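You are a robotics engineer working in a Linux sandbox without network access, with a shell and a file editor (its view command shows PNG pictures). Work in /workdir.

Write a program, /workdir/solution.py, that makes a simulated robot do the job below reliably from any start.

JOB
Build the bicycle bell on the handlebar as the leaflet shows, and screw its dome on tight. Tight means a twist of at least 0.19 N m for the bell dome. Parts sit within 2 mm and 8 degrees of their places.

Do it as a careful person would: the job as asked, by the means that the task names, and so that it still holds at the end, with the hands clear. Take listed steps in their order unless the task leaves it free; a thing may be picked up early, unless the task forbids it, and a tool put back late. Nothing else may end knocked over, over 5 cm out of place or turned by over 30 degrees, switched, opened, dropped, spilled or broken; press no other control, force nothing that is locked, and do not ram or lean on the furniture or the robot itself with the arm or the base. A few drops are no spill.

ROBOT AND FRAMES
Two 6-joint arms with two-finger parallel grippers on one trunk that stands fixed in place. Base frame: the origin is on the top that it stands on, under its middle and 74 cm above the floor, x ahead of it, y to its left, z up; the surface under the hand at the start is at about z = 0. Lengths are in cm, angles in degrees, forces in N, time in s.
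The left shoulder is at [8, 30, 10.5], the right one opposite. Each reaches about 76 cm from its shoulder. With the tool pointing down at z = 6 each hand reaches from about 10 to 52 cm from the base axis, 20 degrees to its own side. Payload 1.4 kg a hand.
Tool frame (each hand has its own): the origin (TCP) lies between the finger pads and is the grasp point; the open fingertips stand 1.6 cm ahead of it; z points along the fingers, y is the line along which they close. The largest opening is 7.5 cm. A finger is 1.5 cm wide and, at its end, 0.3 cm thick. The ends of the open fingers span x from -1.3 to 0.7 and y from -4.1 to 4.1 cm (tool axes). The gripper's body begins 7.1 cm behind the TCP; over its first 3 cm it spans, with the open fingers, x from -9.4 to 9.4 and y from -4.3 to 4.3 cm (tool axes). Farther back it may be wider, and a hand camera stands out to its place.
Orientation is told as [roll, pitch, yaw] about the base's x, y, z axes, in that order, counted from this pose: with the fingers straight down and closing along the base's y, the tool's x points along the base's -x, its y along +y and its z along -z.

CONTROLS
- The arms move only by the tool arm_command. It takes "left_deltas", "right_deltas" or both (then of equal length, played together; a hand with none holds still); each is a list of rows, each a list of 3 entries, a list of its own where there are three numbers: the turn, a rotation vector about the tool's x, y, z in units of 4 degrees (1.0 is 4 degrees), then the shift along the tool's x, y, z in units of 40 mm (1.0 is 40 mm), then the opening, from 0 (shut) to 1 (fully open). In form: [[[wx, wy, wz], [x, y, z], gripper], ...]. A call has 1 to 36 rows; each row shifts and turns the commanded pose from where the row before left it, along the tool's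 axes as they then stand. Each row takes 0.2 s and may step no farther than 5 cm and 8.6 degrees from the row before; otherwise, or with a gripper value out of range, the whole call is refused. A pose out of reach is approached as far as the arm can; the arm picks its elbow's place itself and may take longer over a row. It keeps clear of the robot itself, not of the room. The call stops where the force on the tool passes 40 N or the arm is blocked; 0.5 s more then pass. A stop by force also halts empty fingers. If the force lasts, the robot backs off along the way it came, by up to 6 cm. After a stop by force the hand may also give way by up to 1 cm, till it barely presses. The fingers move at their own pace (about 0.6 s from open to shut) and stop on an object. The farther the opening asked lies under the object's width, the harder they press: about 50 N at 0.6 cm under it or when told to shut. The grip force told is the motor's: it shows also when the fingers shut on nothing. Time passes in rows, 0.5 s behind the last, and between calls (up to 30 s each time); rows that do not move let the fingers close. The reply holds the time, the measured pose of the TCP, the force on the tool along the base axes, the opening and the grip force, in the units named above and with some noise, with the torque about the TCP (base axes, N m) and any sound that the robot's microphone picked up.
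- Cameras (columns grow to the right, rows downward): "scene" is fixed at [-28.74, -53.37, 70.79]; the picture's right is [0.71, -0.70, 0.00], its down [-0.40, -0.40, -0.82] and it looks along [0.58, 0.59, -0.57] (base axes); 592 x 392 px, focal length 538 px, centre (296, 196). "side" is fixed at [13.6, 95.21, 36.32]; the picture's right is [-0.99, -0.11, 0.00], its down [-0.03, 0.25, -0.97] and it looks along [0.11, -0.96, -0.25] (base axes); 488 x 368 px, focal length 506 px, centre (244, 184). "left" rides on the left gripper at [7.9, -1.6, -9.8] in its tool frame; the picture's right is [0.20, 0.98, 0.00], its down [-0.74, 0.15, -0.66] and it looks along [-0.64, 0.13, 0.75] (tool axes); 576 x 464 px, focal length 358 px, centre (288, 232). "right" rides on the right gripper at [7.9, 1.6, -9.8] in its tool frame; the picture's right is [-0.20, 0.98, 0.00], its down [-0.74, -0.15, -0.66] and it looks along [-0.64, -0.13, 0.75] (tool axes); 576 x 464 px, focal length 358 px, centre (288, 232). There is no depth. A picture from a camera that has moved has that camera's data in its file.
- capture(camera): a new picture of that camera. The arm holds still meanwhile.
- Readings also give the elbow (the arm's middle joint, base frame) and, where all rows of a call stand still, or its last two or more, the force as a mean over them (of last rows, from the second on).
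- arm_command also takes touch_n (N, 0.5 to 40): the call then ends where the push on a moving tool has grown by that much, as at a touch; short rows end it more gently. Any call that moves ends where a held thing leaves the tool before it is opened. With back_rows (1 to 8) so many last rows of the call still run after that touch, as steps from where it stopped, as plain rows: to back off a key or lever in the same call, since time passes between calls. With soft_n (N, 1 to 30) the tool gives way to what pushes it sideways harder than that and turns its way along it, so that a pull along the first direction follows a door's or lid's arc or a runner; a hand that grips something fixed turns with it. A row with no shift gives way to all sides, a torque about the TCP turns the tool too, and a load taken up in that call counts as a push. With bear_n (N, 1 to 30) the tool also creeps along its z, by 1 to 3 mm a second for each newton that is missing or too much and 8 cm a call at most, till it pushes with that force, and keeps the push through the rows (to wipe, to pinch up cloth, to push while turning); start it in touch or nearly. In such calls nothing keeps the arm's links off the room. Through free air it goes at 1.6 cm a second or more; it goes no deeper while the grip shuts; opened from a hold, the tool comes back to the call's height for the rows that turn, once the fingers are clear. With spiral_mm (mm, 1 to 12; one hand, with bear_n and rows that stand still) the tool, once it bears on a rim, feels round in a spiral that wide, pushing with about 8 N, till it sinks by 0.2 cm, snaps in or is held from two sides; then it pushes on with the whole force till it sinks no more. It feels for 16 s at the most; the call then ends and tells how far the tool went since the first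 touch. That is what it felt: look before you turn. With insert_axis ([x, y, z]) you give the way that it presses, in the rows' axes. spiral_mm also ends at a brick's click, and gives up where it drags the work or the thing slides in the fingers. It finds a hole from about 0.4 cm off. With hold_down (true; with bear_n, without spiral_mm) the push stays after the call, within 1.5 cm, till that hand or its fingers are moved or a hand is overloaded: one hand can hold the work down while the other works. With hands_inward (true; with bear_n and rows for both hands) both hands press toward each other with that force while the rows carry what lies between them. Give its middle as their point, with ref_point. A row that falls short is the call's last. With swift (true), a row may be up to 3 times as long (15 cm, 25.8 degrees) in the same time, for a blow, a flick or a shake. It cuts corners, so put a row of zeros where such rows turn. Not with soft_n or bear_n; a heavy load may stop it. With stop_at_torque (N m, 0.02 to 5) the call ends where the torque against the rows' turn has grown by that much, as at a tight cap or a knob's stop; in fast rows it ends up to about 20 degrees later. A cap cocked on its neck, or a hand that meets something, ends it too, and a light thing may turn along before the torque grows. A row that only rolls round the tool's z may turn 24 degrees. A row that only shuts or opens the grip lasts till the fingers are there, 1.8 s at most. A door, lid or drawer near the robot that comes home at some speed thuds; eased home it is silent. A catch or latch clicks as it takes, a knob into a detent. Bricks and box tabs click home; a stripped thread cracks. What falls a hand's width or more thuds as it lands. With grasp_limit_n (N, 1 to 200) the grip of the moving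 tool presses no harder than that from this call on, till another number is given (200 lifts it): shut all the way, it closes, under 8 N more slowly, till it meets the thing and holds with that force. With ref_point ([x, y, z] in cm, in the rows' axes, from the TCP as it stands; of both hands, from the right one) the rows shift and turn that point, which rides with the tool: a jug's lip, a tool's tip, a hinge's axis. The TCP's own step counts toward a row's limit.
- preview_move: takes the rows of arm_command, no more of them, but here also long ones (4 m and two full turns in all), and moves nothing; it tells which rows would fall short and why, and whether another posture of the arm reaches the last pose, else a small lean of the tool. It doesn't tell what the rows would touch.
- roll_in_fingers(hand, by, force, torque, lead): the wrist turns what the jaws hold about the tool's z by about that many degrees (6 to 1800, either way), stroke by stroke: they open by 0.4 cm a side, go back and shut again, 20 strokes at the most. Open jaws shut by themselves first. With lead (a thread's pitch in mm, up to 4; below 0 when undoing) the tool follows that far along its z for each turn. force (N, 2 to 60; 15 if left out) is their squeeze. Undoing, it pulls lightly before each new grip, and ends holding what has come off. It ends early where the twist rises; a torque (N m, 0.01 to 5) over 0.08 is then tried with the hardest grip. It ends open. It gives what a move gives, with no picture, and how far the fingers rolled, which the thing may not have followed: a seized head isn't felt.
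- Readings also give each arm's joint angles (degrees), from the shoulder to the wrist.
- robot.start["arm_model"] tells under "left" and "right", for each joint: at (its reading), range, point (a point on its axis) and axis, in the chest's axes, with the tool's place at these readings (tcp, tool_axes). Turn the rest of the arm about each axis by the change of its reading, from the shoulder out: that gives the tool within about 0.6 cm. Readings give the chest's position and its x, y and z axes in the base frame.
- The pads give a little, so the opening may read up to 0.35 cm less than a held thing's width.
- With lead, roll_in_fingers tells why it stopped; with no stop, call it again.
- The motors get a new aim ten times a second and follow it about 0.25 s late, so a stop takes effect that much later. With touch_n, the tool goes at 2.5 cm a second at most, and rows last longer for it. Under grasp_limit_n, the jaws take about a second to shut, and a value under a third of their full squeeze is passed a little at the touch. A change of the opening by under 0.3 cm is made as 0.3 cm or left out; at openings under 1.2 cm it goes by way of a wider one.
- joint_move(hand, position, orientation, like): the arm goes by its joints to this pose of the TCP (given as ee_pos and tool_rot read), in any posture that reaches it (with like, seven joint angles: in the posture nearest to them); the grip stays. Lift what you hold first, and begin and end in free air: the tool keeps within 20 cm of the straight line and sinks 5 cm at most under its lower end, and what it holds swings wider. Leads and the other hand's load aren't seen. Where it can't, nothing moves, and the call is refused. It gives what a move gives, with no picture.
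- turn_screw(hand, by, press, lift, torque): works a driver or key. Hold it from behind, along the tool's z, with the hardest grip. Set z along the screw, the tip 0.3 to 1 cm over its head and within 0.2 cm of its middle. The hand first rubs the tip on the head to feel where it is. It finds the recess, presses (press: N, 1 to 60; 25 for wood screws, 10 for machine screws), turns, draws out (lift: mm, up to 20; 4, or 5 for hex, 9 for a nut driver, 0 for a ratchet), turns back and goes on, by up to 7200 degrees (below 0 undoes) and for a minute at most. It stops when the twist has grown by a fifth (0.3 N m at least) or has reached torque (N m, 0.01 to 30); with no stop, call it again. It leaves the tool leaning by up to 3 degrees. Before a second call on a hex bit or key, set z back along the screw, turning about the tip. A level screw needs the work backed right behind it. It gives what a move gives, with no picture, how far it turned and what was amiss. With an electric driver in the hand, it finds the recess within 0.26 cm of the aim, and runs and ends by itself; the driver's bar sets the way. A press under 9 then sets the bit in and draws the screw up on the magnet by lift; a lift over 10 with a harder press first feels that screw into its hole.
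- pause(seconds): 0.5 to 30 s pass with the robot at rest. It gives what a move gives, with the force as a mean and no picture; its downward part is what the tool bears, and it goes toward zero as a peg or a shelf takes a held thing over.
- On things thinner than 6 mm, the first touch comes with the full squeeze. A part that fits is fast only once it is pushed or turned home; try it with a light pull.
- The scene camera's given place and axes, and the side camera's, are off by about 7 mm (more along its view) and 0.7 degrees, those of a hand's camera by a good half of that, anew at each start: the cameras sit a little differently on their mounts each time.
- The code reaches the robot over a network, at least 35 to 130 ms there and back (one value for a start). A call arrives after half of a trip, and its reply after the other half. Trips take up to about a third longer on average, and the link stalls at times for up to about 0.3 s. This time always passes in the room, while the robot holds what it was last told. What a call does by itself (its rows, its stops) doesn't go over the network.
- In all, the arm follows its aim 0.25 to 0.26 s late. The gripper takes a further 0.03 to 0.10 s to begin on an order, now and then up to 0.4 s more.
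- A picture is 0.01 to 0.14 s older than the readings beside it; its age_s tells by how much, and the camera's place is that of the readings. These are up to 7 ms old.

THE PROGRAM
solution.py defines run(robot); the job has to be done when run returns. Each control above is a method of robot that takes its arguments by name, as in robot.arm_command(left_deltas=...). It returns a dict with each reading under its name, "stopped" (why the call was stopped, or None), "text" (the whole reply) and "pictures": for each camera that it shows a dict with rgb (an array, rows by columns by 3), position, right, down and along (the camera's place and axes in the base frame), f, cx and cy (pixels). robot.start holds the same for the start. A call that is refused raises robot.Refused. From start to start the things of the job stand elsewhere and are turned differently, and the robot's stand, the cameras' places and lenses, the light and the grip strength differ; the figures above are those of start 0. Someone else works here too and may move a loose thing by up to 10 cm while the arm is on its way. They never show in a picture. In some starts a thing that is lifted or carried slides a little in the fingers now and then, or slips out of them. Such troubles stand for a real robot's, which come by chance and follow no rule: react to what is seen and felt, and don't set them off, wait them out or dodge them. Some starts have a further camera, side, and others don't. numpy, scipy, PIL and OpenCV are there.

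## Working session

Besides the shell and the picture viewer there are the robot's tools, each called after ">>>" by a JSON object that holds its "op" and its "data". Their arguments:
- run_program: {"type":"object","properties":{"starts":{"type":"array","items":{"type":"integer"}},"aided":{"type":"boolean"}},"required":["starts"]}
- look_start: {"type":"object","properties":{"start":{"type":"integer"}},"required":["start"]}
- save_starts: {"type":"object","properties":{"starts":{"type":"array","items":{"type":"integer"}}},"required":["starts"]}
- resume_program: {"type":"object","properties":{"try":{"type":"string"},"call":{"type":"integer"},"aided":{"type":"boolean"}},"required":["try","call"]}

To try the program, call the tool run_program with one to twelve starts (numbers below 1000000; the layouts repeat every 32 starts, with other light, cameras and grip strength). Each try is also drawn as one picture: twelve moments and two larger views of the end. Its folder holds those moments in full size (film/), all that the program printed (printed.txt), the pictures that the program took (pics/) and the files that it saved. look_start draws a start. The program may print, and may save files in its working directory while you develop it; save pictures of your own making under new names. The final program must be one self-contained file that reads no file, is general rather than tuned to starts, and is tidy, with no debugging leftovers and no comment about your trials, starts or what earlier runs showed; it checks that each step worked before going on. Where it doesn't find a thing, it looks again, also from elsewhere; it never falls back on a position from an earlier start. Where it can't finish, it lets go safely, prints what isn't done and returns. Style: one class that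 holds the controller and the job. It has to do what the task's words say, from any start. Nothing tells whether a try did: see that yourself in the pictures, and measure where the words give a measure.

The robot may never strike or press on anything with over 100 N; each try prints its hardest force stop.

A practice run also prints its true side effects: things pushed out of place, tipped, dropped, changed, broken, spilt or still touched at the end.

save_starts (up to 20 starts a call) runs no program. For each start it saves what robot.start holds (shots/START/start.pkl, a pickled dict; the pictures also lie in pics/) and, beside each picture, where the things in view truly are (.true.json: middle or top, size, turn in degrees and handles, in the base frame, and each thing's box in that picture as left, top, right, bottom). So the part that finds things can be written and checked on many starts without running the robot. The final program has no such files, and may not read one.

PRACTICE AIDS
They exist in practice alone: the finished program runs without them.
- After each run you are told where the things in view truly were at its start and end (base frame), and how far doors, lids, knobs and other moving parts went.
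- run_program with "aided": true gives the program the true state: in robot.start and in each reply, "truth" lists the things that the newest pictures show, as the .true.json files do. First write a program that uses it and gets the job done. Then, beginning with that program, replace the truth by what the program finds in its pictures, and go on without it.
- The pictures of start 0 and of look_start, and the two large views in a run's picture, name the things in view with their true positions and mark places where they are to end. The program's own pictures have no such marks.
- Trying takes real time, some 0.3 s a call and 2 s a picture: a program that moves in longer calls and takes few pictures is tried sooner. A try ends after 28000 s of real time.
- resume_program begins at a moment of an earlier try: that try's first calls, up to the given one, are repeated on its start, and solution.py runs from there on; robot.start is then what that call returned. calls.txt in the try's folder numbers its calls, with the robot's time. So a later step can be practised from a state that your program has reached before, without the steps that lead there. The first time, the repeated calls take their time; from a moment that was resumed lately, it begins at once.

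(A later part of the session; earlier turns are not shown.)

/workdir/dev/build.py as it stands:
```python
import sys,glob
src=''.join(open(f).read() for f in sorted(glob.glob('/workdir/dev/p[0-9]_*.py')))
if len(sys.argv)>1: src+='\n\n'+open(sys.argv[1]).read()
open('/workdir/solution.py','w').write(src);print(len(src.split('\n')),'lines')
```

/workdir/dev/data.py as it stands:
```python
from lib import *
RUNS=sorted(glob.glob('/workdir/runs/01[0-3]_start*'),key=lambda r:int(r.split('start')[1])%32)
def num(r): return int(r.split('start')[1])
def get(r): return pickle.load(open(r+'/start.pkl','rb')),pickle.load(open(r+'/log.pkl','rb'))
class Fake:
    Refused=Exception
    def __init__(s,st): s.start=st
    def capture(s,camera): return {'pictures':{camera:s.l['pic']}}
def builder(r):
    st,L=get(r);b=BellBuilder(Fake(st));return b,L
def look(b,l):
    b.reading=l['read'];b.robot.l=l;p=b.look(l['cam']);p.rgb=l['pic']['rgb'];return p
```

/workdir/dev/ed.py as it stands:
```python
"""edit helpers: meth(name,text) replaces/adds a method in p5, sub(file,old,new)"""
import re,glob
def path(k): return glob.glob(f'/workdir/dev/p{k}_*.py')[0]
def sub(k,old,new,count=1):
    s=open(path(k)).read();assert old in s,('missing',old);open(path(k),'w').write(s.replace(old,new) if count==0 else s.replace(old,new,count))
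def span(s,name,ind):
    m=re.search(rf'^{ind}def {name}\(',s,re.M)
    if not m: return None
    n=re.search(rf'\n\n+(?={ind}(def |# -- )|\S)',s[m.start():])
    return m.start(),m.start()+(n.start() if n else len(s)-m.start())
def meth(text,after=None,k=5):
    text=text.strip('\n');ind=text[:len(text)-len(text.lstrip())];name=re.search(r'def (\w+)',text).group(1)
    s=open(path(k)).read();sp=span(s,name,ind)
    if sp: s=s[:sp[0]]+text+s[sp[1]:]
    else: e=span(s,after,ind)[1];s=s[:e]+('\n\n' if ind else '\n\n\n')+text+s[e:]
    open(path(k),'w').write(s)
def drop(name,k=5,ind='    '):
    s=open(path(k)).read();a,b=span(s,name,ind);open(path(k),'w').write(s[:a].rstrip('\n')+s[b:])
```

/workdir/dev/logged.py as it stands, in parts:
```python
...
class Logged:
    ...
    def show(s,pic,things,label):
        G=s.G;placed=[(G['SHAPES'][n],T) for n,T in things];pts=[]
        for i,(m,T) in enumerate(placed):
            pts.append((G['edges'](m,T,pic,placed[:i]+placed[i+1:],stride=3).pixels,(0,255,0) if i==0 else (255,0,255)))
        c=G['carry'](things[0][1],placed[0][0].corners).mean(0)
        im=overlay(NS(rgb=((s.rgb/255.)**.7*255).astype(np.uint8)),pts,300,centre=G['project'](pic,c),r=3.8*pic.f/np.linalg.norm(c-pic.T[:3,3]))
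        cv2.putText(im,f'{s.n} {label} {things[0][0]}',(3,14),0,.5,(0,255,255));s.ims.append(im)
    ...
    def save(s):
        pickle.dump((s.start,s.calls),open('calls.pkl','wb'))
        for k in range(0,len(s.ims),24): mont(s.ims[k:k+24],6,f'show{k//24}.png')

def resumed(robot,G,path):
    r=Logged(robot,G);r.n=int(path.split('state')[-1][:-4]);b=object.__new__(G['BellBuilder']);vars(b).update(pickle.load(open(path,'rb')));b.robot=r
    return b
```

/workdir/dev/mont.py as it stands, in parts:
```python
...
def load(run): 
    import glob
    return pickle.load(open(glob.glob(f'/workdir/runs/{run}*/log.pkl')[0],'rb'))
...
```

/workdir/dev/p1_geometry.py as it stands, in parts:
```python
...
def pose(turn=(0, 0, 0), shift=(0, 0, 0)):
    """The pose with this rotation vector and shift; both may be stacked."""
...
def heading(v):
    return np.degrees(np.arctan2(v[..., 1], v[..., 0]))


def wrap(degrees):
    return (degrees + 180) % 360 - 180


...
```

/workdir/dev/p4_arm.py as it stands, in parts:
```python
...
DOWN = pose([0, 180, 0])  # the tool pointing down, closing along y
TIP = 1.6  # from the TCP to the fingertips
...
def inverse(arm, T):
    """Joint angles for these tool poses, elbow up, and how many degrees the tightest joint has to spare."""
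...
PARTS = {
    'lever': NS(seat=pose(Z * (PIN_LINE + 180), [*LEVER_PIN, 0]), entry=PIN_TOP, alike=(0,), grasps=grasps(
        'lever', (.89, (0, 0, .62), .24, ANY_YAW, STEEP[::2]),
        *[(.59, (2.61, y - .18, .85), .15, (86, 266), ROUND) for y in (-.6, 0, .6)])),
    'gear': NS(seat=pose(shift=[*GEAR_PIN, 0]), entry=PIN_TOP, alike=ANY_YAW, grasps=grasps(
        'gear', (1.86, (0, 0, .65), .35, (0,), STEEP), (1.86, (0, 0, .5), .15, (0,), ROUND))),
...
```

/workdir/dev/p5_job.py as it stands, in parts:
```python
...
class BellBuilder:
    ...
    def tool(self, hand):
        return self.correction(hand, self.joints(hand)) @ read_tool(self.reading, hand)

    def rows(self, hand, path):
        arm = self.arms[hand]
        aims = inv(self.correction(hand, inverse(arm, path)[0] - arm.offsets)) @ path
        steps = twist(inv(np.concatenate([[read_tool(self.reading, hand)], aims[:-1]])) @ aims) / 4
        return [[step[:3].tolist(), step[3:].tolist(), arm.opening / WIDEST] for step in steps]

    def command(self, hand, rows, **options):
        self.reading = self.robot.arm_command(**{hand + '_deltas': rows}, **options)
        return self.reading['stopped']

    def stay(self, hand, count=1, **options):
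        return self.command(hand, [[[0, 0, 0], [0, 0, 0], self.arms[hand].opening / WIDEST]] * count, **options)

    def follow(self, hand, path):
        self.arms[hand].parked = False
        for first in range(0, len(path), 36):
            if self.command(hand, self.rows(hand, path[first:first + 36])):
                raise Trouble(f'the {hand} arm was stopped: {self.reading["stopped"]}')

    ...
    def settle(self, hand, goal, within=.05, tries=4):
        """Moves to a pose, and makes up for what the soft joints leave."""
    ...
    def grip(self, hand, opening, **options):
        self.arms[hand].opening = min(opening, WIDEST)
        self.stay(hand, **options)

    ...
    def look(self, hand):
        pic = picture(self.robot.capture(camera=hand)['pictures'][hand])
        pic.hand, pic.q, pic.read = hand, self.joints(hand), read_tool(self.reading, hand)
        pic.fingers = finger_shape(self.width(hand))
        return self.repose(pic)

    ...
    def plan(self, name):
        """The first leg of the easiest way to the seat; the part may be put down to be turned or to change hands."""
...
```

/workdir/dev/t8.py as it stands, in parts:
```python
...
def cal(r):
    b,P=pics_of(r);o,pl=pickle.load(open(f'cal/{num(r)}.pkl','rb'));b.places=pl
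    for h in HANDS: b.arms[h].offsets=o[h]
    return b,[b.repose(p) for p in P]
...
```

```bash
cd /workdir/dev; cat > t12.py <<'E'
from t8 import *
for r in RUNS[int(sys.argv[1])::2]:
    if len(sys.argv)>2 and str(num(r)) not in sys.argv[2].split(','): continue
    b,P=cal(r);b.places=pickle.load(open(f'cal/places{num(r)}.pkl','rb'));out=f'{num(r):2d} '
    for a in b.arms.values(): a.drift=np.eye(4)
    def say(*a):
        global out
        out+=f"| {a[1][:2]} {a[2][0]}{'*' if a[4]>1 else ' '} {a[6]:.1f}={a[8]:.1f}+{a[9]:.1f} y{a[13][2]:4.0f}"
    b.say=say
    for n in PARTS:
        if n not in b.places: b.places[n]=b.places['bell']@PARTS[n].seat;continue
        try: b.plan(n)
        except Trouble as e: out+=f'| {n} NONE'
        b.places[n]=b.places['bell']@PARTS[n].seat
    print(out)
E
cat t8.py | head -20; cat par.sh; sh par.sh t12.py
```

```text
from data import *
M=pickle.load(open('mounts.pkl','rb'))
def pics_of(r):
    b,L=builder(r)
    for h in HANDS: b.arms[h].mount=M[r][0][h]
    P=[]
    for l in L:
        p=look(b,l);p.tag=l['tag'];P.append(p)
    return b,P
def cal(r):
    b,P=pics_of(r);o,pl=pickle.load(open(f'cal/{num(r)}.pkl','rb'));b.places=pl
    for h in HANDS: b.arms[h].offsets=o[h]
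    return b,[b.repose(p) for p in P]
if __name__=='__main__':
  for r in RUNS[int(sys.argv[1])::2]:
    b,P=pics_of(r);t=time.time()
    for p in P:
        if p.tag=='survey':
            for n in('bell','board'): b.sight(n,p)
    t1=time.time();b.calibrate();t2=time.time()
export OMP_NUM_THREADS=1 OPENBLAS_NUM_THREADS=1; (python $1 0 $2 $3 > o0.txt 2>&1 & python $1 1 $2 $3 > o1.txt 2>&1; wait); cat o0.txt o1.txt
32 | le r  0.6=0.1+0.5 y -62| ge l  0.5=0.2+0.4 y  60| br r  0.7=0.1+0.6 y -47| st l* 12.2=2.5+4.5 y -56| do r  0.3=0.1+0.2 y -60
33 | le l* 1.7=0.1+0.1 y -64| ge l  0.5=0.2+0.3 y  60| br l  1.4=0.5+0.9 y -47| st l  0.5=0.1+0.4 y   0| do r  0.3=0.1+0.2 y 165
35 | le r  0.5=0.1+0.4 y 147| ge r  0.8=0.4+0.4 y  59| br r  1.2=0.7+0.6 y -48| st l* 1.5=0.1+0.1 y-120| do r  0.3=0.1+0.2 y -31
37 | le l  0.9=0.4+0.5 y -76| ge r  0.5=0.2+0.3 y  61| br r  0.9=0.2+0.7 y -46| st r  0.3=0.1+0.2 y   1| do r  0.3=0.1+0.2 y -29
39 | le l  0.8=0.2+0.6 y-169| ge l  0.6=0.2+0.4 y  58| br r  0.9=0.4+0.6 y -49| striker NONE| do r  0.3=0.1+0.2 y -62
41 | le l* 6.3=0.2+0.1 y 120| ge l  0.7=0.2+0.5 y  61| br r  1.2=0.7+0.6 y 134| st l* 13.8=10.9+1.5 y  29| do r  0.3=0.1+0.2 y -59
43 | le l  0.6=0.2+0.4 y -62| ge l  0.4=0.1+0.3 y  60| br l  1.7=0.8+0.9 y -48| st l  0.6=0.2+0.4 y  -0| do r  0.4=0.1+0.3 y 165
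13 | le l  0.5=0.2+0.4 y-106| br l  1.1=0.5+0.6 y -92| st l  0.4=0.2+0.2 y -44| do l* 9.0=7.3+0.3 y 119
47 | le l* 1.8=0.1+0.1 y -34| ge r  1.5=0.7+0.8 y 118| br r  1.3=0.8+0.6 y 132| st r  0.5=0.2+0.3 y  -1| do r  0.3=0.1+0.2 y -31
49 | le r  0.5=0.1+0.4 y 147| ge l  1.0=0.4+0.6 y  59| br r  2.0=1.3+0.7 y 132| st r* 2.7=0.6+0.7 y-117| do r  0.3=0.1+0.2 y -60
51 | le l  1.1=0.2+0.9 y-106| br l  1.1=0.5+0.6 y -91| st l* 12.8=0.2+0.1 y  90| do l  0.3=0.1+0.2 y-149
53 | le l  0.6=0.1+0.4 y -75| ge l  0.5=0.2+0.3 y  62| br l  1.0=0.1+0.9 y -45| st l  1.0=0.3+0.7 y   2| do l* 2.0=0.4+0.2 y  45
55 | le r* 6.1=0.1+0.1 y 120| ge r  0.4=0.2+0.3 y  59| br r  0.7=0.1+0.6 y 132| st r  0.5=0.2+0.3 y  -1| do r  0.4=0.2+0.2 y -61
57 | le r  0.6=0.2+0.5 y -78| ge r  0.6=0.2+0.3 y  59| br r  1.5=0.9+0.6 y -48| st l* 1.5=0.1+0.1 y  30| do r  0.3=0.1+0.2 y  74
59 | le r  0.6=0.1+0.5 y -64| ge r  0.5=0.2+0.3 y  59| br r  0.7=0.2+0.6 y 131| st l  1.0=0.4+0.6 y 177| do r  0.3=0.1+0.2 y -61
61 | le r  1.5=0.9+0.6 y 146| ge r  1.0=0.6+0.4 y  60| br r  0.8=0.2+0.6 y 133| st l* 1.5=0.1+0.1 y -60| do r  0.9=0.7+0.2 y -30
63 | le l  0.8=0.2+0.6 y-167| ge l  0.6=0.2+0.4 y  59| br r  2.1=1.3+0.7 y -48| st r  0.4=0.1+0.3 y  -1| do r  0.7=0.5+0.2 y -61
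 0 | le r  0.6=0.2+0.5 y -62| ge l  0.5=0.1+0.4 y  60| br r  0.7=0.1+0.6 y -47| st l* 11.6=1.9+4.5 y -56| do r  0.3=0.1+0.2 y -60
34 | le r  0.5=0.1+0.4 y 147| ge l  0.6=0.2+0.4 y  59| br r  1.2=0.2+1.0 y 132| st r  0.4=0.1+0.3 y  -1| do r  0.3=0.1+0.2 y -61
36 | le l  0.9=0.2+0.7 y -76| ge l  0.5=0.1+0.4 y  61| br r  1.4=0.8+0.6 y -46| st l  0.8=0.3+0.6 y   1| do r  0.3=0.1+0.2 y -59
38 | le r  0.6=0.1+0.4 y 147| ge l* 1.6=0.1+0.1 y-165| br r  0.8=0.2+0.6 y 132| st r  0.6=0.3+0.3 y  -1| do r  0.4=0.2+0.2 y -61
40 | le r  0.5=0.2+0.4 y  88| ge l  0.5=0.2+0.4 y  60| br r  1.6=1.0+0.6 y -47| st l  1.4=0.7+0.7 y-178| do r  0.3=0.1+0.2 y -60
42 | le l  0.6=0.2+0.4 y -79| ge l  0.6=0.2+0.4 y-106| bridge NONE| st l* 1.5=0.1+0.1 y -30| do r  0.3=0.1+0.2 y 163
44 | le r  0.8=0.3+0.5 y -61| ge l  0.6=0.2+0.4 y  61| br r  1.2=0.6+0.6 y -46| st l  0.9=0.3+0.6 y   1| do r  0.3=0.1+0.2 y -59
46 | le r  0.9=0.4+0.5 y  87| ge l  0.6=0.2+0.4 y  60| br l  2.4=1.0+1.4 y -47| st l* 1.6=0.1+0.1 y  30| do r  0.3=0.1+0.2 y -60
48 | le r* 6.1=0.1+0.1 y -90| ge r  0.7=0.3+0.4 y  60| br r  0.7=0.2+0.6 y 133| st l* 1.5=0.1+0.1 y-120| dome NONE
50 | le l  0.8=0.2+0.6 y-168| ge l  0.6=0.2+0.4 y  59| br l  2.9=1.6+1.3 y -48| st l  1.8=1.2+0.6 y  -1| do r  0.3=0.1+0.2 y -61
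52 | le r  0.6=0.1+0.4 y 149| ge l  0.5=0.1+0.4 y  61| br r  1.5=0.9+0.6 y -46| st r* 4.6=1.4+1.8 y 112| do r  0.3=0.1+0.2 y -59
54 | le r  0.5=0.2+0.4 y  88| ge l  0.5=0.1+0.4 y  60| br l  1.5=0.2+1.3 y -47| st l  1.0=0.3+0.6 y   0| do r  0.3=0.1+0.2 y -60
56 | le r  0.6=0.2+0.5 y 162| ge l  0.7=0.1+0.5 y  60| br r  1.8=1.1+0.7 y 133| st r* 5.6=4.1+0.1 y -90| do r  0.3=0.1+0.2 y 165
58 | le r  1.8=0.5+1.3 y 163| ge r  0.5=0.2+0.3 y  62| br r  0.7=0.1+0.6 y 135| st r  0.3=0.1+0.2 y   2| do r  0.3=0.1+0.2 y -58
60 | le r  0.5=0.2+0.4 y  86| ge l  0.6=0.2+0.5 y  59| br l  2.8=1.4+1.3 y -48| st r  0.4=0.1+0.3 y  -1| do r  0.3=0.1+0.2 y -61
62 | le l* 1.7=0.1+0.1 y-154| ge r  0.7=0.3+0.4 y  61| br r  0.7=0.1+0.6 y 133| st r  0.3=0.1+0.2 y   1| do r  0.3=0.1+0.2 y -59
```

>>> {"op": "run_program", "data": {"starts": [59]}}

```text
start 59: the program ran to its end; ended at 394 s after 316 calls; force stops 0; side effects: bell dome is still touched; picture: runs/020_start59/film.png
truly, at the start (base frame, cm): thumb lever middle [17.1, -10.4, 0.7], turned 62.0 degrees; gear middle [18.9, 16.0, 2.0], turned -74.0 degrees; bridge middle [15.4, 7.2, 2.2], turned -74.0 degrees; striker middle [24.8, -12.8, 0.7], turned 109.0 degrees; bell dome middle [40.1, -24.8, 1.3], turned 9.0 degrees; bell leaflet middle [56.6, 11.6, 13.3], turned -84.0 degrees; bell parts board middle [17.1, 11.4, 1.1], turned -74.0 degrees
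truly, at the end (base frame, cm): thumb lever middle [28.1, -11.8, 7.9], turned -88.0 degrees; gear middle [30.5, -9.6, 7.6], turned -90.0 degrees; bridge middle [29.6, -10.5, 8.3], turned 42.0 degrees; striker middle [30.5, -11.0, 8.4], turned 88.0 degrees; bell dome middle [30.5, -11.0, 9.4], turned -109.0 degrees; bell parts board middle [17.1, 11.4, 1.1], turned -74.0 degrees; bell leaflet middle [56.6, 11.6, 13.3], turned -84.0 degrees
 -0.02  0.12 -0.09]
 350.1 #272 lower free [ 0.09  0.16 -0.05  0.02 -0.03  0.12] [[ 0.14  0.18  0.12  0.13  0.04  0.1   0.18]
 [-0.4   0.2  -0.2  -0.1   1.6  -0.6  -0.2 ]]
 351.1 #273 grip 5.62 55.2 [-0.22 -0.13  0.14  0.09  0.03  0.23]
 364.5 #278 anchor bell 0.48 0.5 [-0.43 -0.54  0.29  0.    0.11  0.04]
 364.5 #278 hold dome [ 0.3   0.29 -0.31  0.11  0.77 -0.02  0.01 -0.04] [ 0.16  0.42 -0.47 -0.07  0.02  0.03]
 364.5 #278 line up 3.3 [-0.34 -0.07 -0.35  0.03  0.08 -0.03]
 368.9 #282 settle 3 [-0.06  0.04  0.02 -0.04 -0.07 -0.03]
 368.9 #283 anchor bell 0.47 0.45 [ 0.28  0.03 -0.2  -0.02  0.01 -0.13]
 368.9 #283 hold dome [ 0.25  0.25 -1.53 -2.61 -0.86 -0.01  0.03  0.02] [-0.63 -2.66  0.89  0.04  0.04  0.03]
 368.9 #283 line up 1.5 [-0.58 -2.54  0.72 -0.08 -0.01 -0.13]
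 372.6 #287 settle 3 [ 0.07  0.26  0.02 -0.07 -0.1  -0.2 ]
 372.6 #288 anchor bell 0.43 0.44 [-0.   -0.11  0.06 -0.   -0.01  0.03]
 372.6 #288 hold dome [ 0.28  0.31  0.36  0.24  0.12 -0.04  0.05 -0.06] [-0.07 -0.88 -0.2  -0.07 -0.02  0.04]
 372.6 #288 line up 1.5 [-0.3  -0.66 -0.12 -0.03 -0.16 -0.12]
 376.4 #292 settle 3 [ 0.24  0.09 -0.26  0.17  0.05  0.03]
 376.4 #293 anchor bell 0.48 0.44 [-0.13  0.19  0.16  0.03  0.01  0.08]
 376.4 #293 hold dome [ 0.32  0.33  0.21 -0.03  0.02 -0.01  0.02 -0.03] [ 0.24 -0.45 -0.03 -0.05 -0.02  0.03]
 376.4 #293 line up 1.5 [-0.33  0.01 -0.14  0.23  0.02  0.15]
 380.3 #298 anchor bell 0.47 0.44 [ 0.22  0.16 -0.35  0.07 -0.05 -0.11]
 380.3 #298 hold dome [ 0.31  0.31  0.08 -0.04 -0.11 -0.    0.01 -0.01] [ 0.2  -0.09  0.25 -0.01 -0.01  0.01]
 380.3 #298 line up 1.5 [-0.17  0.09 -0.15  0.12 -0.03 -0.15]
 384.2 #302 settle 3 [ 0.18 -0.11 -0.04 -0.02 -0.08  0.1 ]
 384.2 #303 anchor bell 0.45 0.4 [ 0.28  0.15 -0.21 -0.07  0.08 -0.13]
 384.2 #303 hold dome [ 0.33  0.33  0.02 -0.   -0.04 -0.    0.   -0.01] [ 0.04  0.02 -0.09 -0.   -0.    0.  ]
 384.2 #303 line up 1.5 [ 0.43  0.09 -0.34 -0.08 -0.   -0.03]
 387.1 #307 anchor bell 0.47 0.42 [-0.01 -0.05 -0.02  0.01 -0.01  0.01]
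 387.1 #307 hold dome [ 0.33  0.32 -0.02  0.    0.03 -0.    0.   -0.  ] [-0.01  0.02  0.    0.    0.    0.  ]
 387.1 #307 line up 1.5 [ 0.08 -0.17  0.16  0.03 -0.03  0.07]
 393.4 #314 lower bears [-0.14  0.44  0.22  0.03  0.02 -0.42] [[ 0.09  0.24  0.19  0.03  0.02  0.01  0.02]
 [-0.4   0.1  -2.3   1.4   1.9   0.2   5.4 ]]
 394.3 #315 lowered [-0.07  0.39  0.32 -0.    0.1  -0.46]
 394.3 #316 hold dome [ 0.34  0.35  0.18  0.22  3.11 -0.01  0.01 -0.02] [-0.22 -2.64 -1.91 -0.02  0.01  0.01]
```

```bash
cd /workdir/runs/020_start59; grep -v "anchor\|settle" printed.txt | sed -n '6,200p' | grep -v "^ \[" | grep -v "hold\|line up" | cut -c1-150 | head -70; ls
```

```text
  52.5 #28 spotted lever 0.8 0.56 [  0.4    0.33  11.39  15.63 -10.78  -0.08]
  52.5 #28 spotted dome 0.62 0.76 [  1.06  -0.51   1.9   39.2  -25.49  -0.41]
  52.5 #28 plan lever right stop 1 total 0.57 efforts 0.09 0.48 pick [  0.     0.    86.39  15.68 -10.61   1.98] put [ -0.     0.   -63.78  27.93 -11.
  63.3 #30 hover lever [ 0.72  0.73  1.65  0.23  0.18 -0.    0.    0.01] 1.0 [ 0.45  0.22  0.79  0.05  0.1  -0.01]
  64.8 #32 close lever [ 0.66  0.7   3.68 -0.12  0.31  0.    0.02 -0.01] 0.91 [ 0.13 -0.12 -0.19 -0.04  0.03 -0.  ]
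  69.3 #37 lower free [-0.11 -0.1  -0.13  0.02  0.03 -0.02] [[0.13 0.35 0.08 0.05]
  70.3 #38 grip 0.7 56.0 [-0.01 -0.   -0.04 -0.02 -0.01 -0.07]
  98.3 #66 lower bears [ 0.09  0.18  0.1  -0.01  0.02  0.08] [[ 0.13  0.24  0.16  0.13  0.29  0.13  0.2   0.2   0.1   0.04]
  99.2 #67 lowered [0.12 0.09 0.1  0.   0.05 0.05]
 102.4 #71 seated lever [ 0.73  0.73 -0.96 -0.49 -0.05  0.01 -0.04 -0.06] [ 1.9  -5.3   0.63  0.04 -0.02  0.03]
 102.4 #71 plan gear left stop 1 total 0.77 efforts 0.21 0.56 pick [-6.25 10.89 59.5  19.23 16.38  3.46] put [-6.12 10.94 58.19 30.02 -9.88  9.16]
 102.4 #71 tight route [-0.66 -0.66 -0.66 -0.66 -0.82 -2.99]
 106.7 #72 tight route [-1.65 -1.65 -1.71 -1.79 -1.79 -4.  ]
 110.0 #74 hover gear [ 0.67  0.7   5.28 -1.72 -0.49  0.02  0.02  0.14] 1.0 [ 0.23 -0.06  0.44 -0.28 -0.18  0.05]
 116.1 #80 lower bears [ 0.2  -0.06 -0.19  0.07 -0.   -0.2 ] [[0.17 0.22 0.2  0.01]
 116.9 #81 touch 0.62 -0.2 drift [-0.01  0.01 -0.01  0.18  0.1   0.12]
 118.3 #83 close gear [ 0.58  0.6  -2.97 -1.74 -0.01  0.01 -0.12  0.19] 1.0 [-0.03 -0.02  0.07 -0.07 -0.06  0.  ]
 122.7 #88 lower free [-0.14 -0.01 -0.3  -0.01 -0.08 -0.03] [[ 0.18  0.23  0.23  0.15]
 123.7 #89 grip 1.7 38.1 [ 0.02 -0.33 -0.16  0.05 -0.02 -0.2 ]
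 153.6 #123 lower bears [ 0.21 -0.43  0.08  0.07  0.06 -0.47] [[0.21 0.03 0.   0.06 0.6  0.12 0.04 0.04]
 154.4 #124 lowered [ 0.22 -0.43 -0.02  0.03  0.02 -0.52]
 171.7 #125 spiral [ 0.81 -1.58  0.33  0.22  0.17  0.03] [-2.   3.3  5.8]
 174.6 #129 seated gear [ 0.49  0.51 -1.5   3.11  1.24 -0.06 -0.08  0.18] [-1.03  1.17  0.87  0.    0.    0.01]
 174.6 #129 plan bridge right stop 1 total 0.89 efforts 0.17 0.72 pick [-0.51  3.98 14.53 15.46  7.14  3.69] put [ -4.58   2.08 131.16  28.78 -10.89  
 185.2 #132 hover bridge [ 0.9   0.93  1.56 -4.13  0.16  0.    0.01  0.03] 1.0 [ 0.22 -0.57 -0.69 -0.32  0.06  0.01]
 192.4 #139 lower bears [-0.09 -0.06  0.05 -0.05  0.02 -0.17] [[0.19 0.31 0.15 0.02 0.01]
 193.2 #140 touch 0.88 -0.2 drift [-0.03 -0.01 -0.36  0.23 -0.01 -0.27]
 194.8 #142 close bridge [ 0.78  0.87  0.48 -3.91 -0.23  0.13  0.   -0.18] 1.0 [ 0.21 -0.05 -0.08 -0.11 -0.1  -0.  ]
 200.5 #148 lower free [-0.15  0.14 -0.12  0.01  0.09  0.01] [[ 0.02  0.2   0.06  0.28  0.26]
 202.0 #149 grip 3.38 55.4 [-0.13  0.04 -0.11  0.02  0.06 -0.04]
 239.1 #190 lower bears [ 0.25  0.14 -0.08 -0.01 -0.03  0.15] [[ 0.07  0.19  0.17  0.21  0.11  0.04  0.03]
 240.0 #191 lowered [ 0.1   0.01  0.02 -0.03  0.06  0.09]
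 242.9 #195 seated bridge [ 0.84  0.83 -2.27  1.2   1.51  0.03 -0.04  0.07] [-0.71 -0.67 -2.54 -0.01 -0.01 -0.03]
 242.9 #195 plan striker left stop 1 total 1.0 efforts 0.44 0.56 pick [  22.74    3.34 -161.82   23.93  -13.71    2.43] put [-24.83   0.35 176.69  29.
 256.4 #198 hover striker [ 0.67  0.67  0.73  2.5  -0.38 -0.03  0.03  0.13] 0.67 [ 0.24  0.37  0.96 -0.26  0.47  0.18]
 264.6 #206 lower bears [ 0.49  0.14  0.17  0.09  0.11 -0.06] [[ 0.39  0.13  0.08  0.07 -0.02 -0.04]
 265.4 #207 touch 0.78 -0.07 drift [ 0.04 -0.01 -0.38 -0.47  0.36 -0.66]
 267.1 #209 close striker [ 0.62  0.64  2.05 -1.95 -0.42  0.03  0.04 -0.04] 0.85 [ 0.1  -0.22 -0.93 -0.06  0.09 -0.  ]
 270.1 #212 lower free [-0.4  -0.16 -0.03  0.02 -0.14 -0.02] [[ 0.26  0.05]
 271.1 #213 grip 4.13 55.7 [-0.27 -0.23 -0.1  -0.02 -0.04 -0.04]
 272.7 #214 tight route [-2.13 -2.13 -2.25 -1.69 -1.71 -1.71]
 301.0 #246 lower bears [ 0.21  0.09  0.11 -0.07  0.   -0.11] [[ 0.    0.25  0.03  0.48  0.19  0.12  0.01  0.27  0.27  0.3   0.23  0.27 -0.03  0.02]
 301.8 #247 lowered [ 0.21  0.19  0.01 -0.07  0.   -0.32]
 319.6 #248 spiral [ 0.4   0.46  1.47 -0.14  0.   -0.02] [-3.7  0.8  7.2]
 323.4 #252 seated striker [0.6  0.59 1.06 0.53 0.02 0.02 0.03 0.05] [-2.29  0.44 -2.2  -0.02  0.02  0.12]
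 323.4 #252 plan dome right stop 1 total 0.29 efforts 0.09 0.19 pick [  0.     0.   -88.1   38.87 -25.48   2.  ] put [ -0.     0.   148.41  29.77 -11.
 334.8 #255 hover dome [ 0.57  0.56 -0.16  0.27 -0.41 -0.01 -0.02 -0.03] 1.0 [-1.55  1.21 -2.46  0.46 -0.03 -0.28]
 340.8 #261 lower bears [ 0.    0.    0.14  0.01 -0.03 -0.2 ] [[0.22 0.28 0.01 0.02]
 341.6 #262 touch 0.42 -0.22 drift [0.   0.   0.   0.   0.   0.28]
 343.1 #264 close dome [ 0.34  0.43  0.9   0.46 -0.83 -0.02 -0.02 -0.07] 1.0 [ 1.69  0.23 -1.06 -0.02  0.12 -0.09]
 350.1 #272 lower free [ 0.09  0.16 -0.05  0.02 -0.03  0.12] [[ 0.14  0.18  0.12  0.13  0.04  0.1   0.18]
 351.1 #273 grip 5.62 55.2 [-0.22 -0.13  0.14  0.09  0.03  0.23]
 393.4 #314 lower bears [-0.14  0.44  0.22  0.03  0.02 -0.42] [[ 0.09  0.24  0.19  0.03  0.02  0.01  0.02]
 394.3 #315 lowered [-0.07  0.39  0.32 -0.    0.1  -0.46]
calls.pkl
calls.txt
film
film.png
pics
printed.txt
show0.png
show1.png
show2.png
solution.py
state115.pkl
state129.pkl
state183.pkl
state195.pkl
state232.pkl
state252.pkl
state28.pkl
state307.pkl
state316.pkl
state56.pkl
state71.pkl
```

View /workdir/runs/020_start59/show1.png

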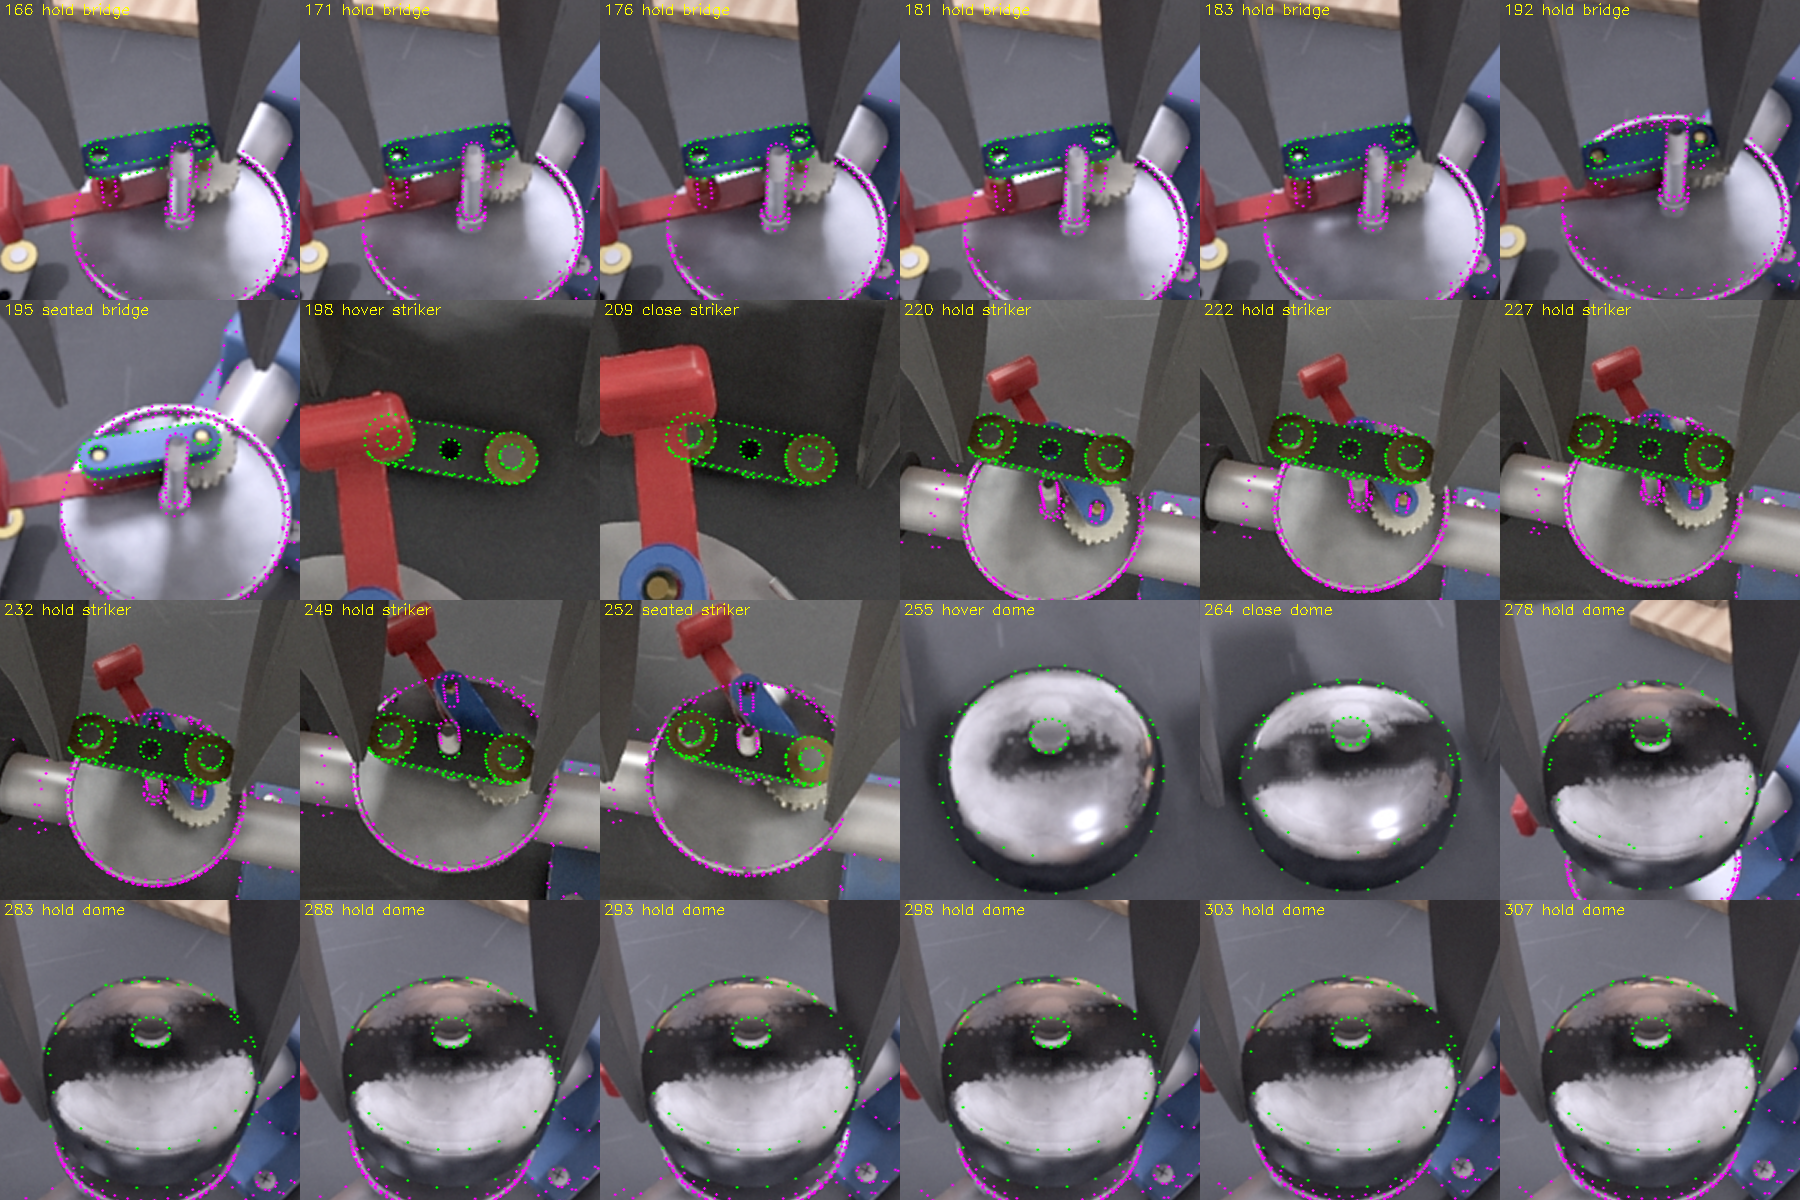

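```bash
cd /workdir/dev; tail -3 ../runs/020_start59/calls.txt | cut -c1-200
cat > e_dome.py <<'E'
def run(robot):
    b=__import__('logged').resumed(robot,globals(),'/workdir/runs/020_start59/state316.pkl');r=b.robot;h='right'
    seat=pose(shift=[0,0,.4])
    def tell(tag):
        o=b.reading;T=inv(b.places['bell'])@b.tool(h)
        print(tag,o['time_s'],'tcp',T[:3,3],'tilt',(T[:3,2]*57.3)[:2],'yaw',round(heading(T[:3,1])),'F',o[h+'_force'],'T',o[h+'_wrist_torque'],o[h+'_gripper_width'],o[h+'_finger_force'],{k:v for k,v in o.items() if k not in robot.start and k!='pictures' and 'left' not in k and k!='text'})
    try:
        tell('start')
        b.stay(h,2,bear_n=4);tell('bear')
        for i in range(4):
            b.command(h,[[[0,0,2],[0,0,0],b.arms[h].opening/7.5]]*3,bear_n=4,stop_at_torque=.15);tell('turn')
        for i in range(5):
            b.reading=r.roll_in_fingers(hand=h,by=360,force=15,torque=.24,lead=.8);tell('roll');print(b.reading['text'].split('\n')[-6:])
            pic=b.look(h);r.show(pic,[('dome',b.places['bell']@seat),('bell',b.places['bell'])],'roll')
    finally: r.save()
E
python build.py e_dome.py
```

```text
314 393.4 s arm_command
315 394.3 s arm_command
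316 394.4 s capture
1168 lines
```

>>> {"op": "resume_program", "data": {"try": "020_start59", "call": 315}}

```text
start 59: the program ran to its end; ended at 586 s after 15 calls; force stops 0; side effects: none; picture: runs/021_start59/film.png
truly, at the start (base frame, cm): thumb lever middle [17.1, -10.4, 0.7], turned 62.0 degrees; gear middle [18.9, 16.0, 2.0], turned -74.0 degrees; bridge middle [15.4, 7.2, 2.2], turned -74.0 degrees; striker middle [24.8, -12.8, 0.7], turned 109.0 degrees; bell dome middle [40.1, -24.8, 1.3], turned 9.0 degrees; bell leaflet middle [56.6, 11.6, 13.3], turned -84.0 degrees; bell parts board middle [17.1, 11.4, 1.1], turned -74.0 degrees
truly, at the end (base frame, cm): thumb lever middle [28.3, -12.0, 7.9], turned -62.0 degrees; gear middle [30.5, -9.7, 7.6], turned -77.0 degrees; bridge middle [29.5, -10.5, 8.3], turned 42.0 degrees; striker middle [30.4, -11.0, 8.4], turned 88.0 degrees; bell dome middle [30.5, -11.0, 9.1], turned -121.0 degrees; bell parts board middle [17.1, 11.4, 1.1], turned -74.0 degrees; bell leaflet middle [56.6, 11.6, 13.3], turned -84.0 degrees
, 0.54, 0.05] 5.59 55.0 {}
turn 400.6 tcp [-0.1   0.13  2.61] tilt [ 3.02 -1.16] yaw 146 F [-0.5, -2.1, 3.4] T [0.19, 0.18, 0.03] 5.59 54.5 {}
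roll 429.5 tcp [-0.13  0.07  2.69] tilt [ 2.91 -0.62] yaw 145 F [-0.5, -0.8, -0.5] T [0.0, 0.02, 0.02] 7.13 0.1 {'right_mean force': [-0.57, -0.47, -0.48], 'fingers rolled': 360.0, 'strokes': 4}
['right_joint angles: [41.4, 14.2, 0.0, 94.1, 67.5, 90.4, -12.2]', 'right_elbow: [12.4, -24.4, 36.1]', 'chest position: [0.0, 0.0, 10.51]', 'chest axes: [[1.0, 0.0, 0.0], [0.0, 1.0, 0.0], [0.0, 0.0, 1.0]]', 'fingers rolled: 360.0', 'strokes: 4']
roll 460.9 tcp [-0.11 -0.01  2.69] tilt [ 2.8  -0.89] yaw 146 F [0.3, 0.8, -0.6] T [-0.01, -0.03, 0.04] 7.13 0.1 {'right_mean force': [-0.38, -0.5, -0.21], 'fingers rolled': 360.0, 'strokes': 4}
['right_joint angles: [41.5, 14.4, 0.0, 94.0, 67.7, 90.6, -12.7]', 'right_elbow: [12.4, -24.31, 36.1]', 'chest position: [0.0, 0.0, 10.51]', 'chest axes: [[1.0, 0.0, 0.0], [0.0, 1.0, 0.0], [0.0, 0.0, 1.0]]', 'fingers rolled: 360.0', 'strokes: 4']
roll 506.2 tcp [-0.03  0.09  2.45] tilt [ 3.01 -0.8 ] yaw 146 F [-0.1, 0.2, 0.1] T [-0.01, -0.01, 0.02] 7.51 0.0 {'right_mean force': [-0.08, -0.11, -0.14], 'fingers rolled': 360.0, 'strokes': 4}
['right_joint angles: [41.4, 14.5, 0.0, 94.4, 67.0, 90.6, -12.4]', 'right_elbow: [12.4, -24.31, 36.1]', 'chest position: [0.0, 0.0, 10.51]', 'chest axes: [[1.0, 0.0, 0.0], [0.0, 1.0, 0.0], [0.0, 0.0, 1.0]]', 'fingers rolled: 360.0', 'strokes: 4']
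   [328 roll_in_fingers] the twist at the wrist rose to the torque asked for []
roll 560.1 tcp [ 0.04 -0.    2.12] tilt [ 2.14 -1.17] yaw 108 F [0.1, 0.3, 0.6] T [0.03, 0.02, -0.04] 7.51 0.0 {'right_mean force': [-0.25, -0.31, -0.25], 'fingers rolled': 238.0, 'strokes': 4}
['right_elbow: [13.1, -24.81, 36.0]', 'chest position: [0.0, 0.0, 10.51]', 'chest axes: [[1.0, 0.0, 0.0], [0.0, 1.0, 0.0], [0.0, 0.0, 1.0]]', 'fingers rolled: 238.0', 'strokes: 4', 'stopped: the twist at the wrist rose to the torque asked for']
   [330 roll_in_fingers] the twist at the wrist rose to the torque asked for []
roll 585.6 tcp [-0.02  0.06  1.93] tilt [ 2.31 -1.78] yaw 98 F [0.1, -0.6, 0.6] T [0.01, 0.02, -0.02] 7.51 0.1 {'right_mean force': [0.04, 0.04, 0.15], 'fingers rolled': 0.0, 'strokes': 2}
['right_elbow: [12.99, -25.0, 36.1]', 'chest position: [0.0, 0.0, 10.51]', 'chest axes: [[1.0, 0.0, 0.0], [0.0, 1.0, 0.0], [0.0, 0.0, 1.0]]', 'fingers rolled: 0.0', 'strokes: 2', 'stopped: the twist at the wrist rose to the torque asked for']
```

```bash
cd /workdir/runs/021_start59; head -8 printed.txt | cut -c1-200; cat calls.txt | tail -16
```

```text
start 394.3 tcp [-0.06 -0.06  2.78] tilt [ 3.73 -1.8 ] yaw -120 F [-1.3, -0.7, -1.2] T [0.01, -0.02, -0.01] 5.59 54.5 {}
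bear 395.4 tcp [-0.01  0.01  2.78] tilt [ 3.6  -1.84] yaw -120 F [-0.9, -0.4, 3.1] T [0.08, -0.03, -0.05] 5.59 54.6 {'right_mean force': [-1.07, -1.35, 2.76]}
turn 396.8 tcp [-0.09  0.02  2.77] tilt [ 3.48 -2.21] yaw -142 F [1.9, 2.0, 3.0] T [-0.48, 0.46, 0.1] 5.59 54.0 {}
turn 398.1 tcp [-0.11  0.04  2.69] tilt [ 3.22 -2.13] yaw -166 F [0.9, -3.0, 2.0] T [0.04, 0.36, 0.09] 5.59 54.9 {}
turn 399.4 tcp [-0.09  0.05  2.63] tilt [ 2.74 -1.69] yaw 170 F [0.8, 0.2, 5.3] T [-0.07, 0.54, 0.05] 5.59 55.0 {}
turn 400.6 tcp [-0.1   0.13  2.61] tilt [ 3.02 -1.16] yaw 146 F [-0.5, -2.1, 3.4] T [0.19, 0.18, 0.03] 5.59 54.5 {}
roll 429.5 tcp [-0.13  0.07  2.69] tilt [ 2.91 -0.62] yaw 145 F [-0.5, -0.8, -0.5] T [0.0, 0.02, 0.02] 7.13 0.1 {'right_mean force': [-0.57, -0.47, -0.48], 'fingers rolled': 360.0, 'strokes': 4}
['right_joint angles: [41.4, 14.2, 0.0, 94.1, 67.5, 90.4, -12.2]', 'right_elbow: [12.4, -24.4, 36.1]', 'chest position: [0.0, 0.0, 10.51]', 'chest axes: [[1.0, 0.0, 0.0], [0.0, 1.0, 0.0], [0.0, 0.0, 1
315 394.3 s arm_command
316 395.4 s arm_command
317 396.8 s arm_command
318 398.1 s arm_command
319 399.4 s arm_command
320 400.6 s arm_command
321 429.5 s roll_in_fingers
322 429.6 s capture
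323 460.9 s roll_in_fingers
324 461.1 s capture
325 506.2 s roll_in_fingers
326 506.3 s capture
327 560.1 s roll_in_fingers
328 560.2 s capture
329 585.6 s roll_in_fingers
330 585.7 s capture
```

View /workdir/runs/021_start59/show0.png

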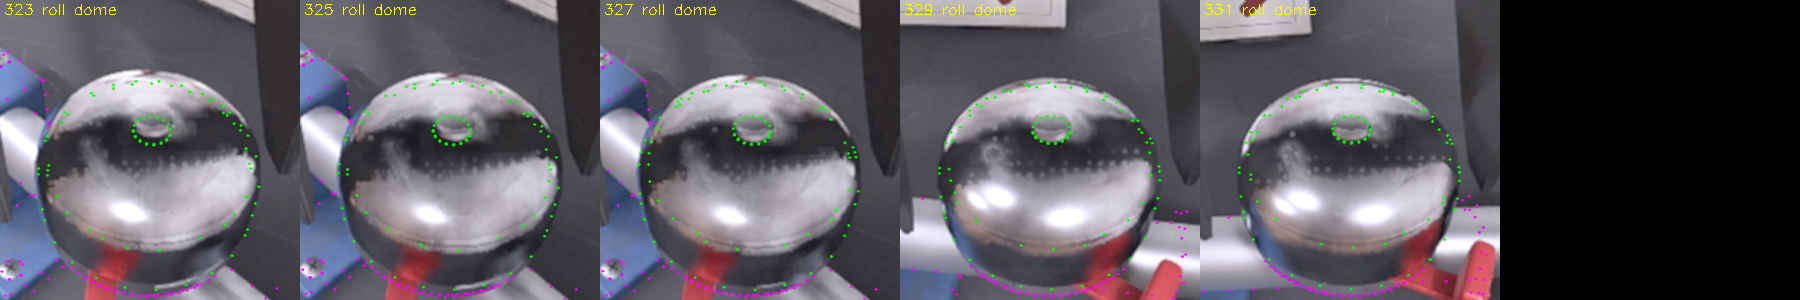

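```bash
cd /workdir/dev
cat > e_dome.py <<'E'
def run(robot):
    b=__import__('logged').resumed(robot,globals(),'/workdir/runs/020_start59/state316.pkl');r=b.robot;h='right';b.reading=robot.start;b.arms[h].held=None
    def hold(yaw): return b.places['bell']@pose(np.multiply.outer(yaw,Z),[0,0,1.45+TIP])@DOWN@pose(shift=[-.06,0,0])
    def yaw(): return heading((inv(b.places['bell'])@b.tool(h))[:3,1])-90
    def tell(tag):
        o=b.reading;T=inv(b.places['bell'])@b.tool(h)
        print(tag,T[:3,3],round(wrap(yaw()),1),'F',o[h+'_force'],'T',o[h+'_wrist_torque'],o[h+'_gripper_width'],o[h+'_finger_force'],{k:v for k,v in o.items() if k not in robot.start and k!='pictures' and 'left' not in k and k!='text'})
    try:
        b.arms[h].opening=6.5;b.settle(h,hold(yaw()));tell('start')
        ys=np.arange(-180,181,10);print(dict(zip(ys.tolist(),inverse(b.arms[h],hold(ys))[1].round().tolist())))
        b.follow(h,hold(np.arange(wrap(yaw()),140,7)));tell('back')
        b.grip(h,0,grasp_limit_n=15);b.stay(h,2);tell('grip')
        for a in (140,100,60,20):
            b.command(h,b.rows(h,hold(np.arange(a-8,a-41,-8))),stop_at_torque=.15);tell('run')
        b.grip(h,6.5);b.stay(h,2);b.follow(h,hold(np.arange(-20,140,7)));b.grip(h,0,grasp_limit_n=40);b.stay(h,2);tell('grip')
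        for a in range(140,-40,-1):
            y=wrap(yaw());t=b.reading[h+'_wrist_torque'][2]
            b.command(h,b.rows(h,hold(np.array([y-(7 if t<.09 and a>133 else 2.)]))))
            print(round(wrap(yaw()),1),b.reading[h+'_wrist_torque'][2],end=' | ')
            if 'crack' in b.reading['text'] or a<85: break
        tell('end');print(b.reading['text'][-200:])
    finally: r.save()
E
python build.py e_dome.py
```

```text
1175 lines
```

>>> {"op": "resume_program", "data": {"try": "021_start59", "call": 325}}

```text
start 59: the program ran to its end; ended at 580 s after 71 calls; force stops 0; side effects: bell dome is still touched; picture: runs/022_start59/film.png
truly, at the start (base frame, cm): thumb lever middle [17.1, -10.4, 0.7], turned 62.0 degrees; gear middle [18.9, 16.0, 2.0], turned -74.0 degrees; bridge middle [15.4, 7.2, 2.2], turned -74.0 degrees; striker middle [24.8, -12.8, 0.7], turned 109.0 degrees; bell dome middle [40.1, -24.8, 1.3], turned 9.0 degrees; bell leaflet middle [56.6, 11.6, 13.3], turned -84.0 degrees; bell parts board middle [17.1, 11.4, 1.1], turned -74.0 degrees
truly, at the end (base frame, cm): thumb lever middle [28.1, -11.8, 7.9], turned -92.0 degrees; bell dome middle [30.5, -11.0, 9.1], turned -125.0 degrees; bell parts board middle [17.1, 11.4, 1.1], turned -74.0 degrees; bell leaflet middle [56.6, 11.6, 13.3], turned -84.0 degrees
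: [140.0, -100.0]}
{-180: -17.0, -170: -28.0, -160: -39.0, -150: -51.0, -140: -61.0, -130: -50.0, -120: -38.0, -110: -26.0, -100: -15.0, -90: -4.0, -80: 6.0, -70: 17.0, -60: 17.0, -50: 17.0, -40: 17.0, -30: 16.0, -20: 16.0, -10: 16.0, 0: 16.0, 10: 15.0, 20: 15.0, 30: 15.0, 40: 15.0, 50: 15.0, 60: 15.0, 70: 15.0, 80: 16.0, 90: 16.0, 100: 16.0, 110: 17.0, 120: 17.0, 130: 17.0, 140: 17.0, 150: 16.0, 160: 5.0, 170: -6.0, 180: -17.0}
back [0.09 0.06 2.91] 139.1 F [1.3, 0.3, -0.4] T [0.0, 0.02, 0.0] 6.51 0.1 {"right joints allow a turn about the tool's z of": [220.0, -20.0]}
grip [-0.02 -0.01  2.98] 139.3 F [-0.5, -1.6, -1.0] T [0.18, -0.15, -0.03] 5.67 13.8 {"right joints allow a turn about the tool's z of": [220.0, -20.0]}
run [-0.03 -0.    2.94] 101.0 F [0.8, -0.1, -0.7] T [-0.07, 0.11, 0.03] 5.67 13.0 {"right joints allow a turn about the tool's z of": [180.0, -60.0]}
run [-0.03  0.08  2.96] 60.0 F [-0.6, -3.1, -2.3] T [0.06, 0.06, 0.06] 5.64 12.3 {"right joints allow a turn about the tool's z of": [140.0, -100.0]}
run [0.13 0.04 2.99] 20.0 F [0.4, -0.6, -3.3] T [0.04, -0.01, 0.04] 5.64 12.1 {"right joints allow a turn about the tool's z of": [100.0, -140.0]}
run [ 0.2  -0.02  2.95] -20.5 F [1.5, 1.3, -0.5] T [-0.16, 0.03, 0.07] 5.64 11.9 {"right joints allow a turn about the tool's z of": [60.0, -180.0]}
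grip [-0.13  0.08  3.35] 133.6 F [1.0, -0.2, 0.6] T [-0.06, 0.04, -0.01] 5.56 33.7 {"right joints allow a turn about the tool's z of": [210.0, -30.0]}
127.3 0.06 | 120.0 0.07 | 113.1 0.06 | 106.3 0.09 | 104.4 0.05 | 97.2 0.04 | 90.4 0.08 | 88.3 0.04 | 86.7 0.05 | 84.8 0.04 | 82.5 0.1 | 80.7 0.05 | 78.7 0.09 | 76.7 0.04 | 74.5 0.07 | 72.4 0.08 | 70.8 0.0 | 68.5 0.08 | 66.5 0.09 | 64.3 0.01 | 62.5 0.08 | 60.7 0.03 | 58.6 0.06 | 56.4 0.08 | 54.8 0.04 | 52.5 0.05 | 50.3 0.02 | 48.1 0.06 | 46.4 0.06 | 44.2 0.04 | 42.2 0.05 | 40.4 0.04 | 38.4 0.07 | 36.5 0.05 | 34.3 0.07 | 32.5 0.09 | 30.1 0.07 | 28.7 0.13 | 26.4 0.16 | 24.7 0.1 | 22.9 0.18 | 21.1 0.19 | 19.0 0.24 | 17.5 0.23 | 15.5 0.26 | 13.5 0.36 | 11.8 0.33 | 9.7 0.4 | 7.9 0.37 | 5.9 0.38 | 3.9 0.42 | 3.1 0.58 | 2.3 0.8 | 1.5 0.91 | 0.3 1.04 | -1.1 1.12 | -4.1 0.99 | end [ 0.27 -0.06  2.95] -4.1 F [3.9, 1.1, 8.4] T [-0.32, 0.07, 0.99] 5.64 33.9 {"right joints allow a turn about the tool's z of": [70.0, -170.0]}
ht_elbow: [13.0, -25.49, 36.09]
right joints allow a turn about the tool's z of: [70.0, -170.0]
chest position: [0.0, 0.0, 10.51]
chest axes: [[1.0, 0.0, 0.0001], [0.0, 1.0, 0.0], [-0.0001, 0.0, 1.0]]
```

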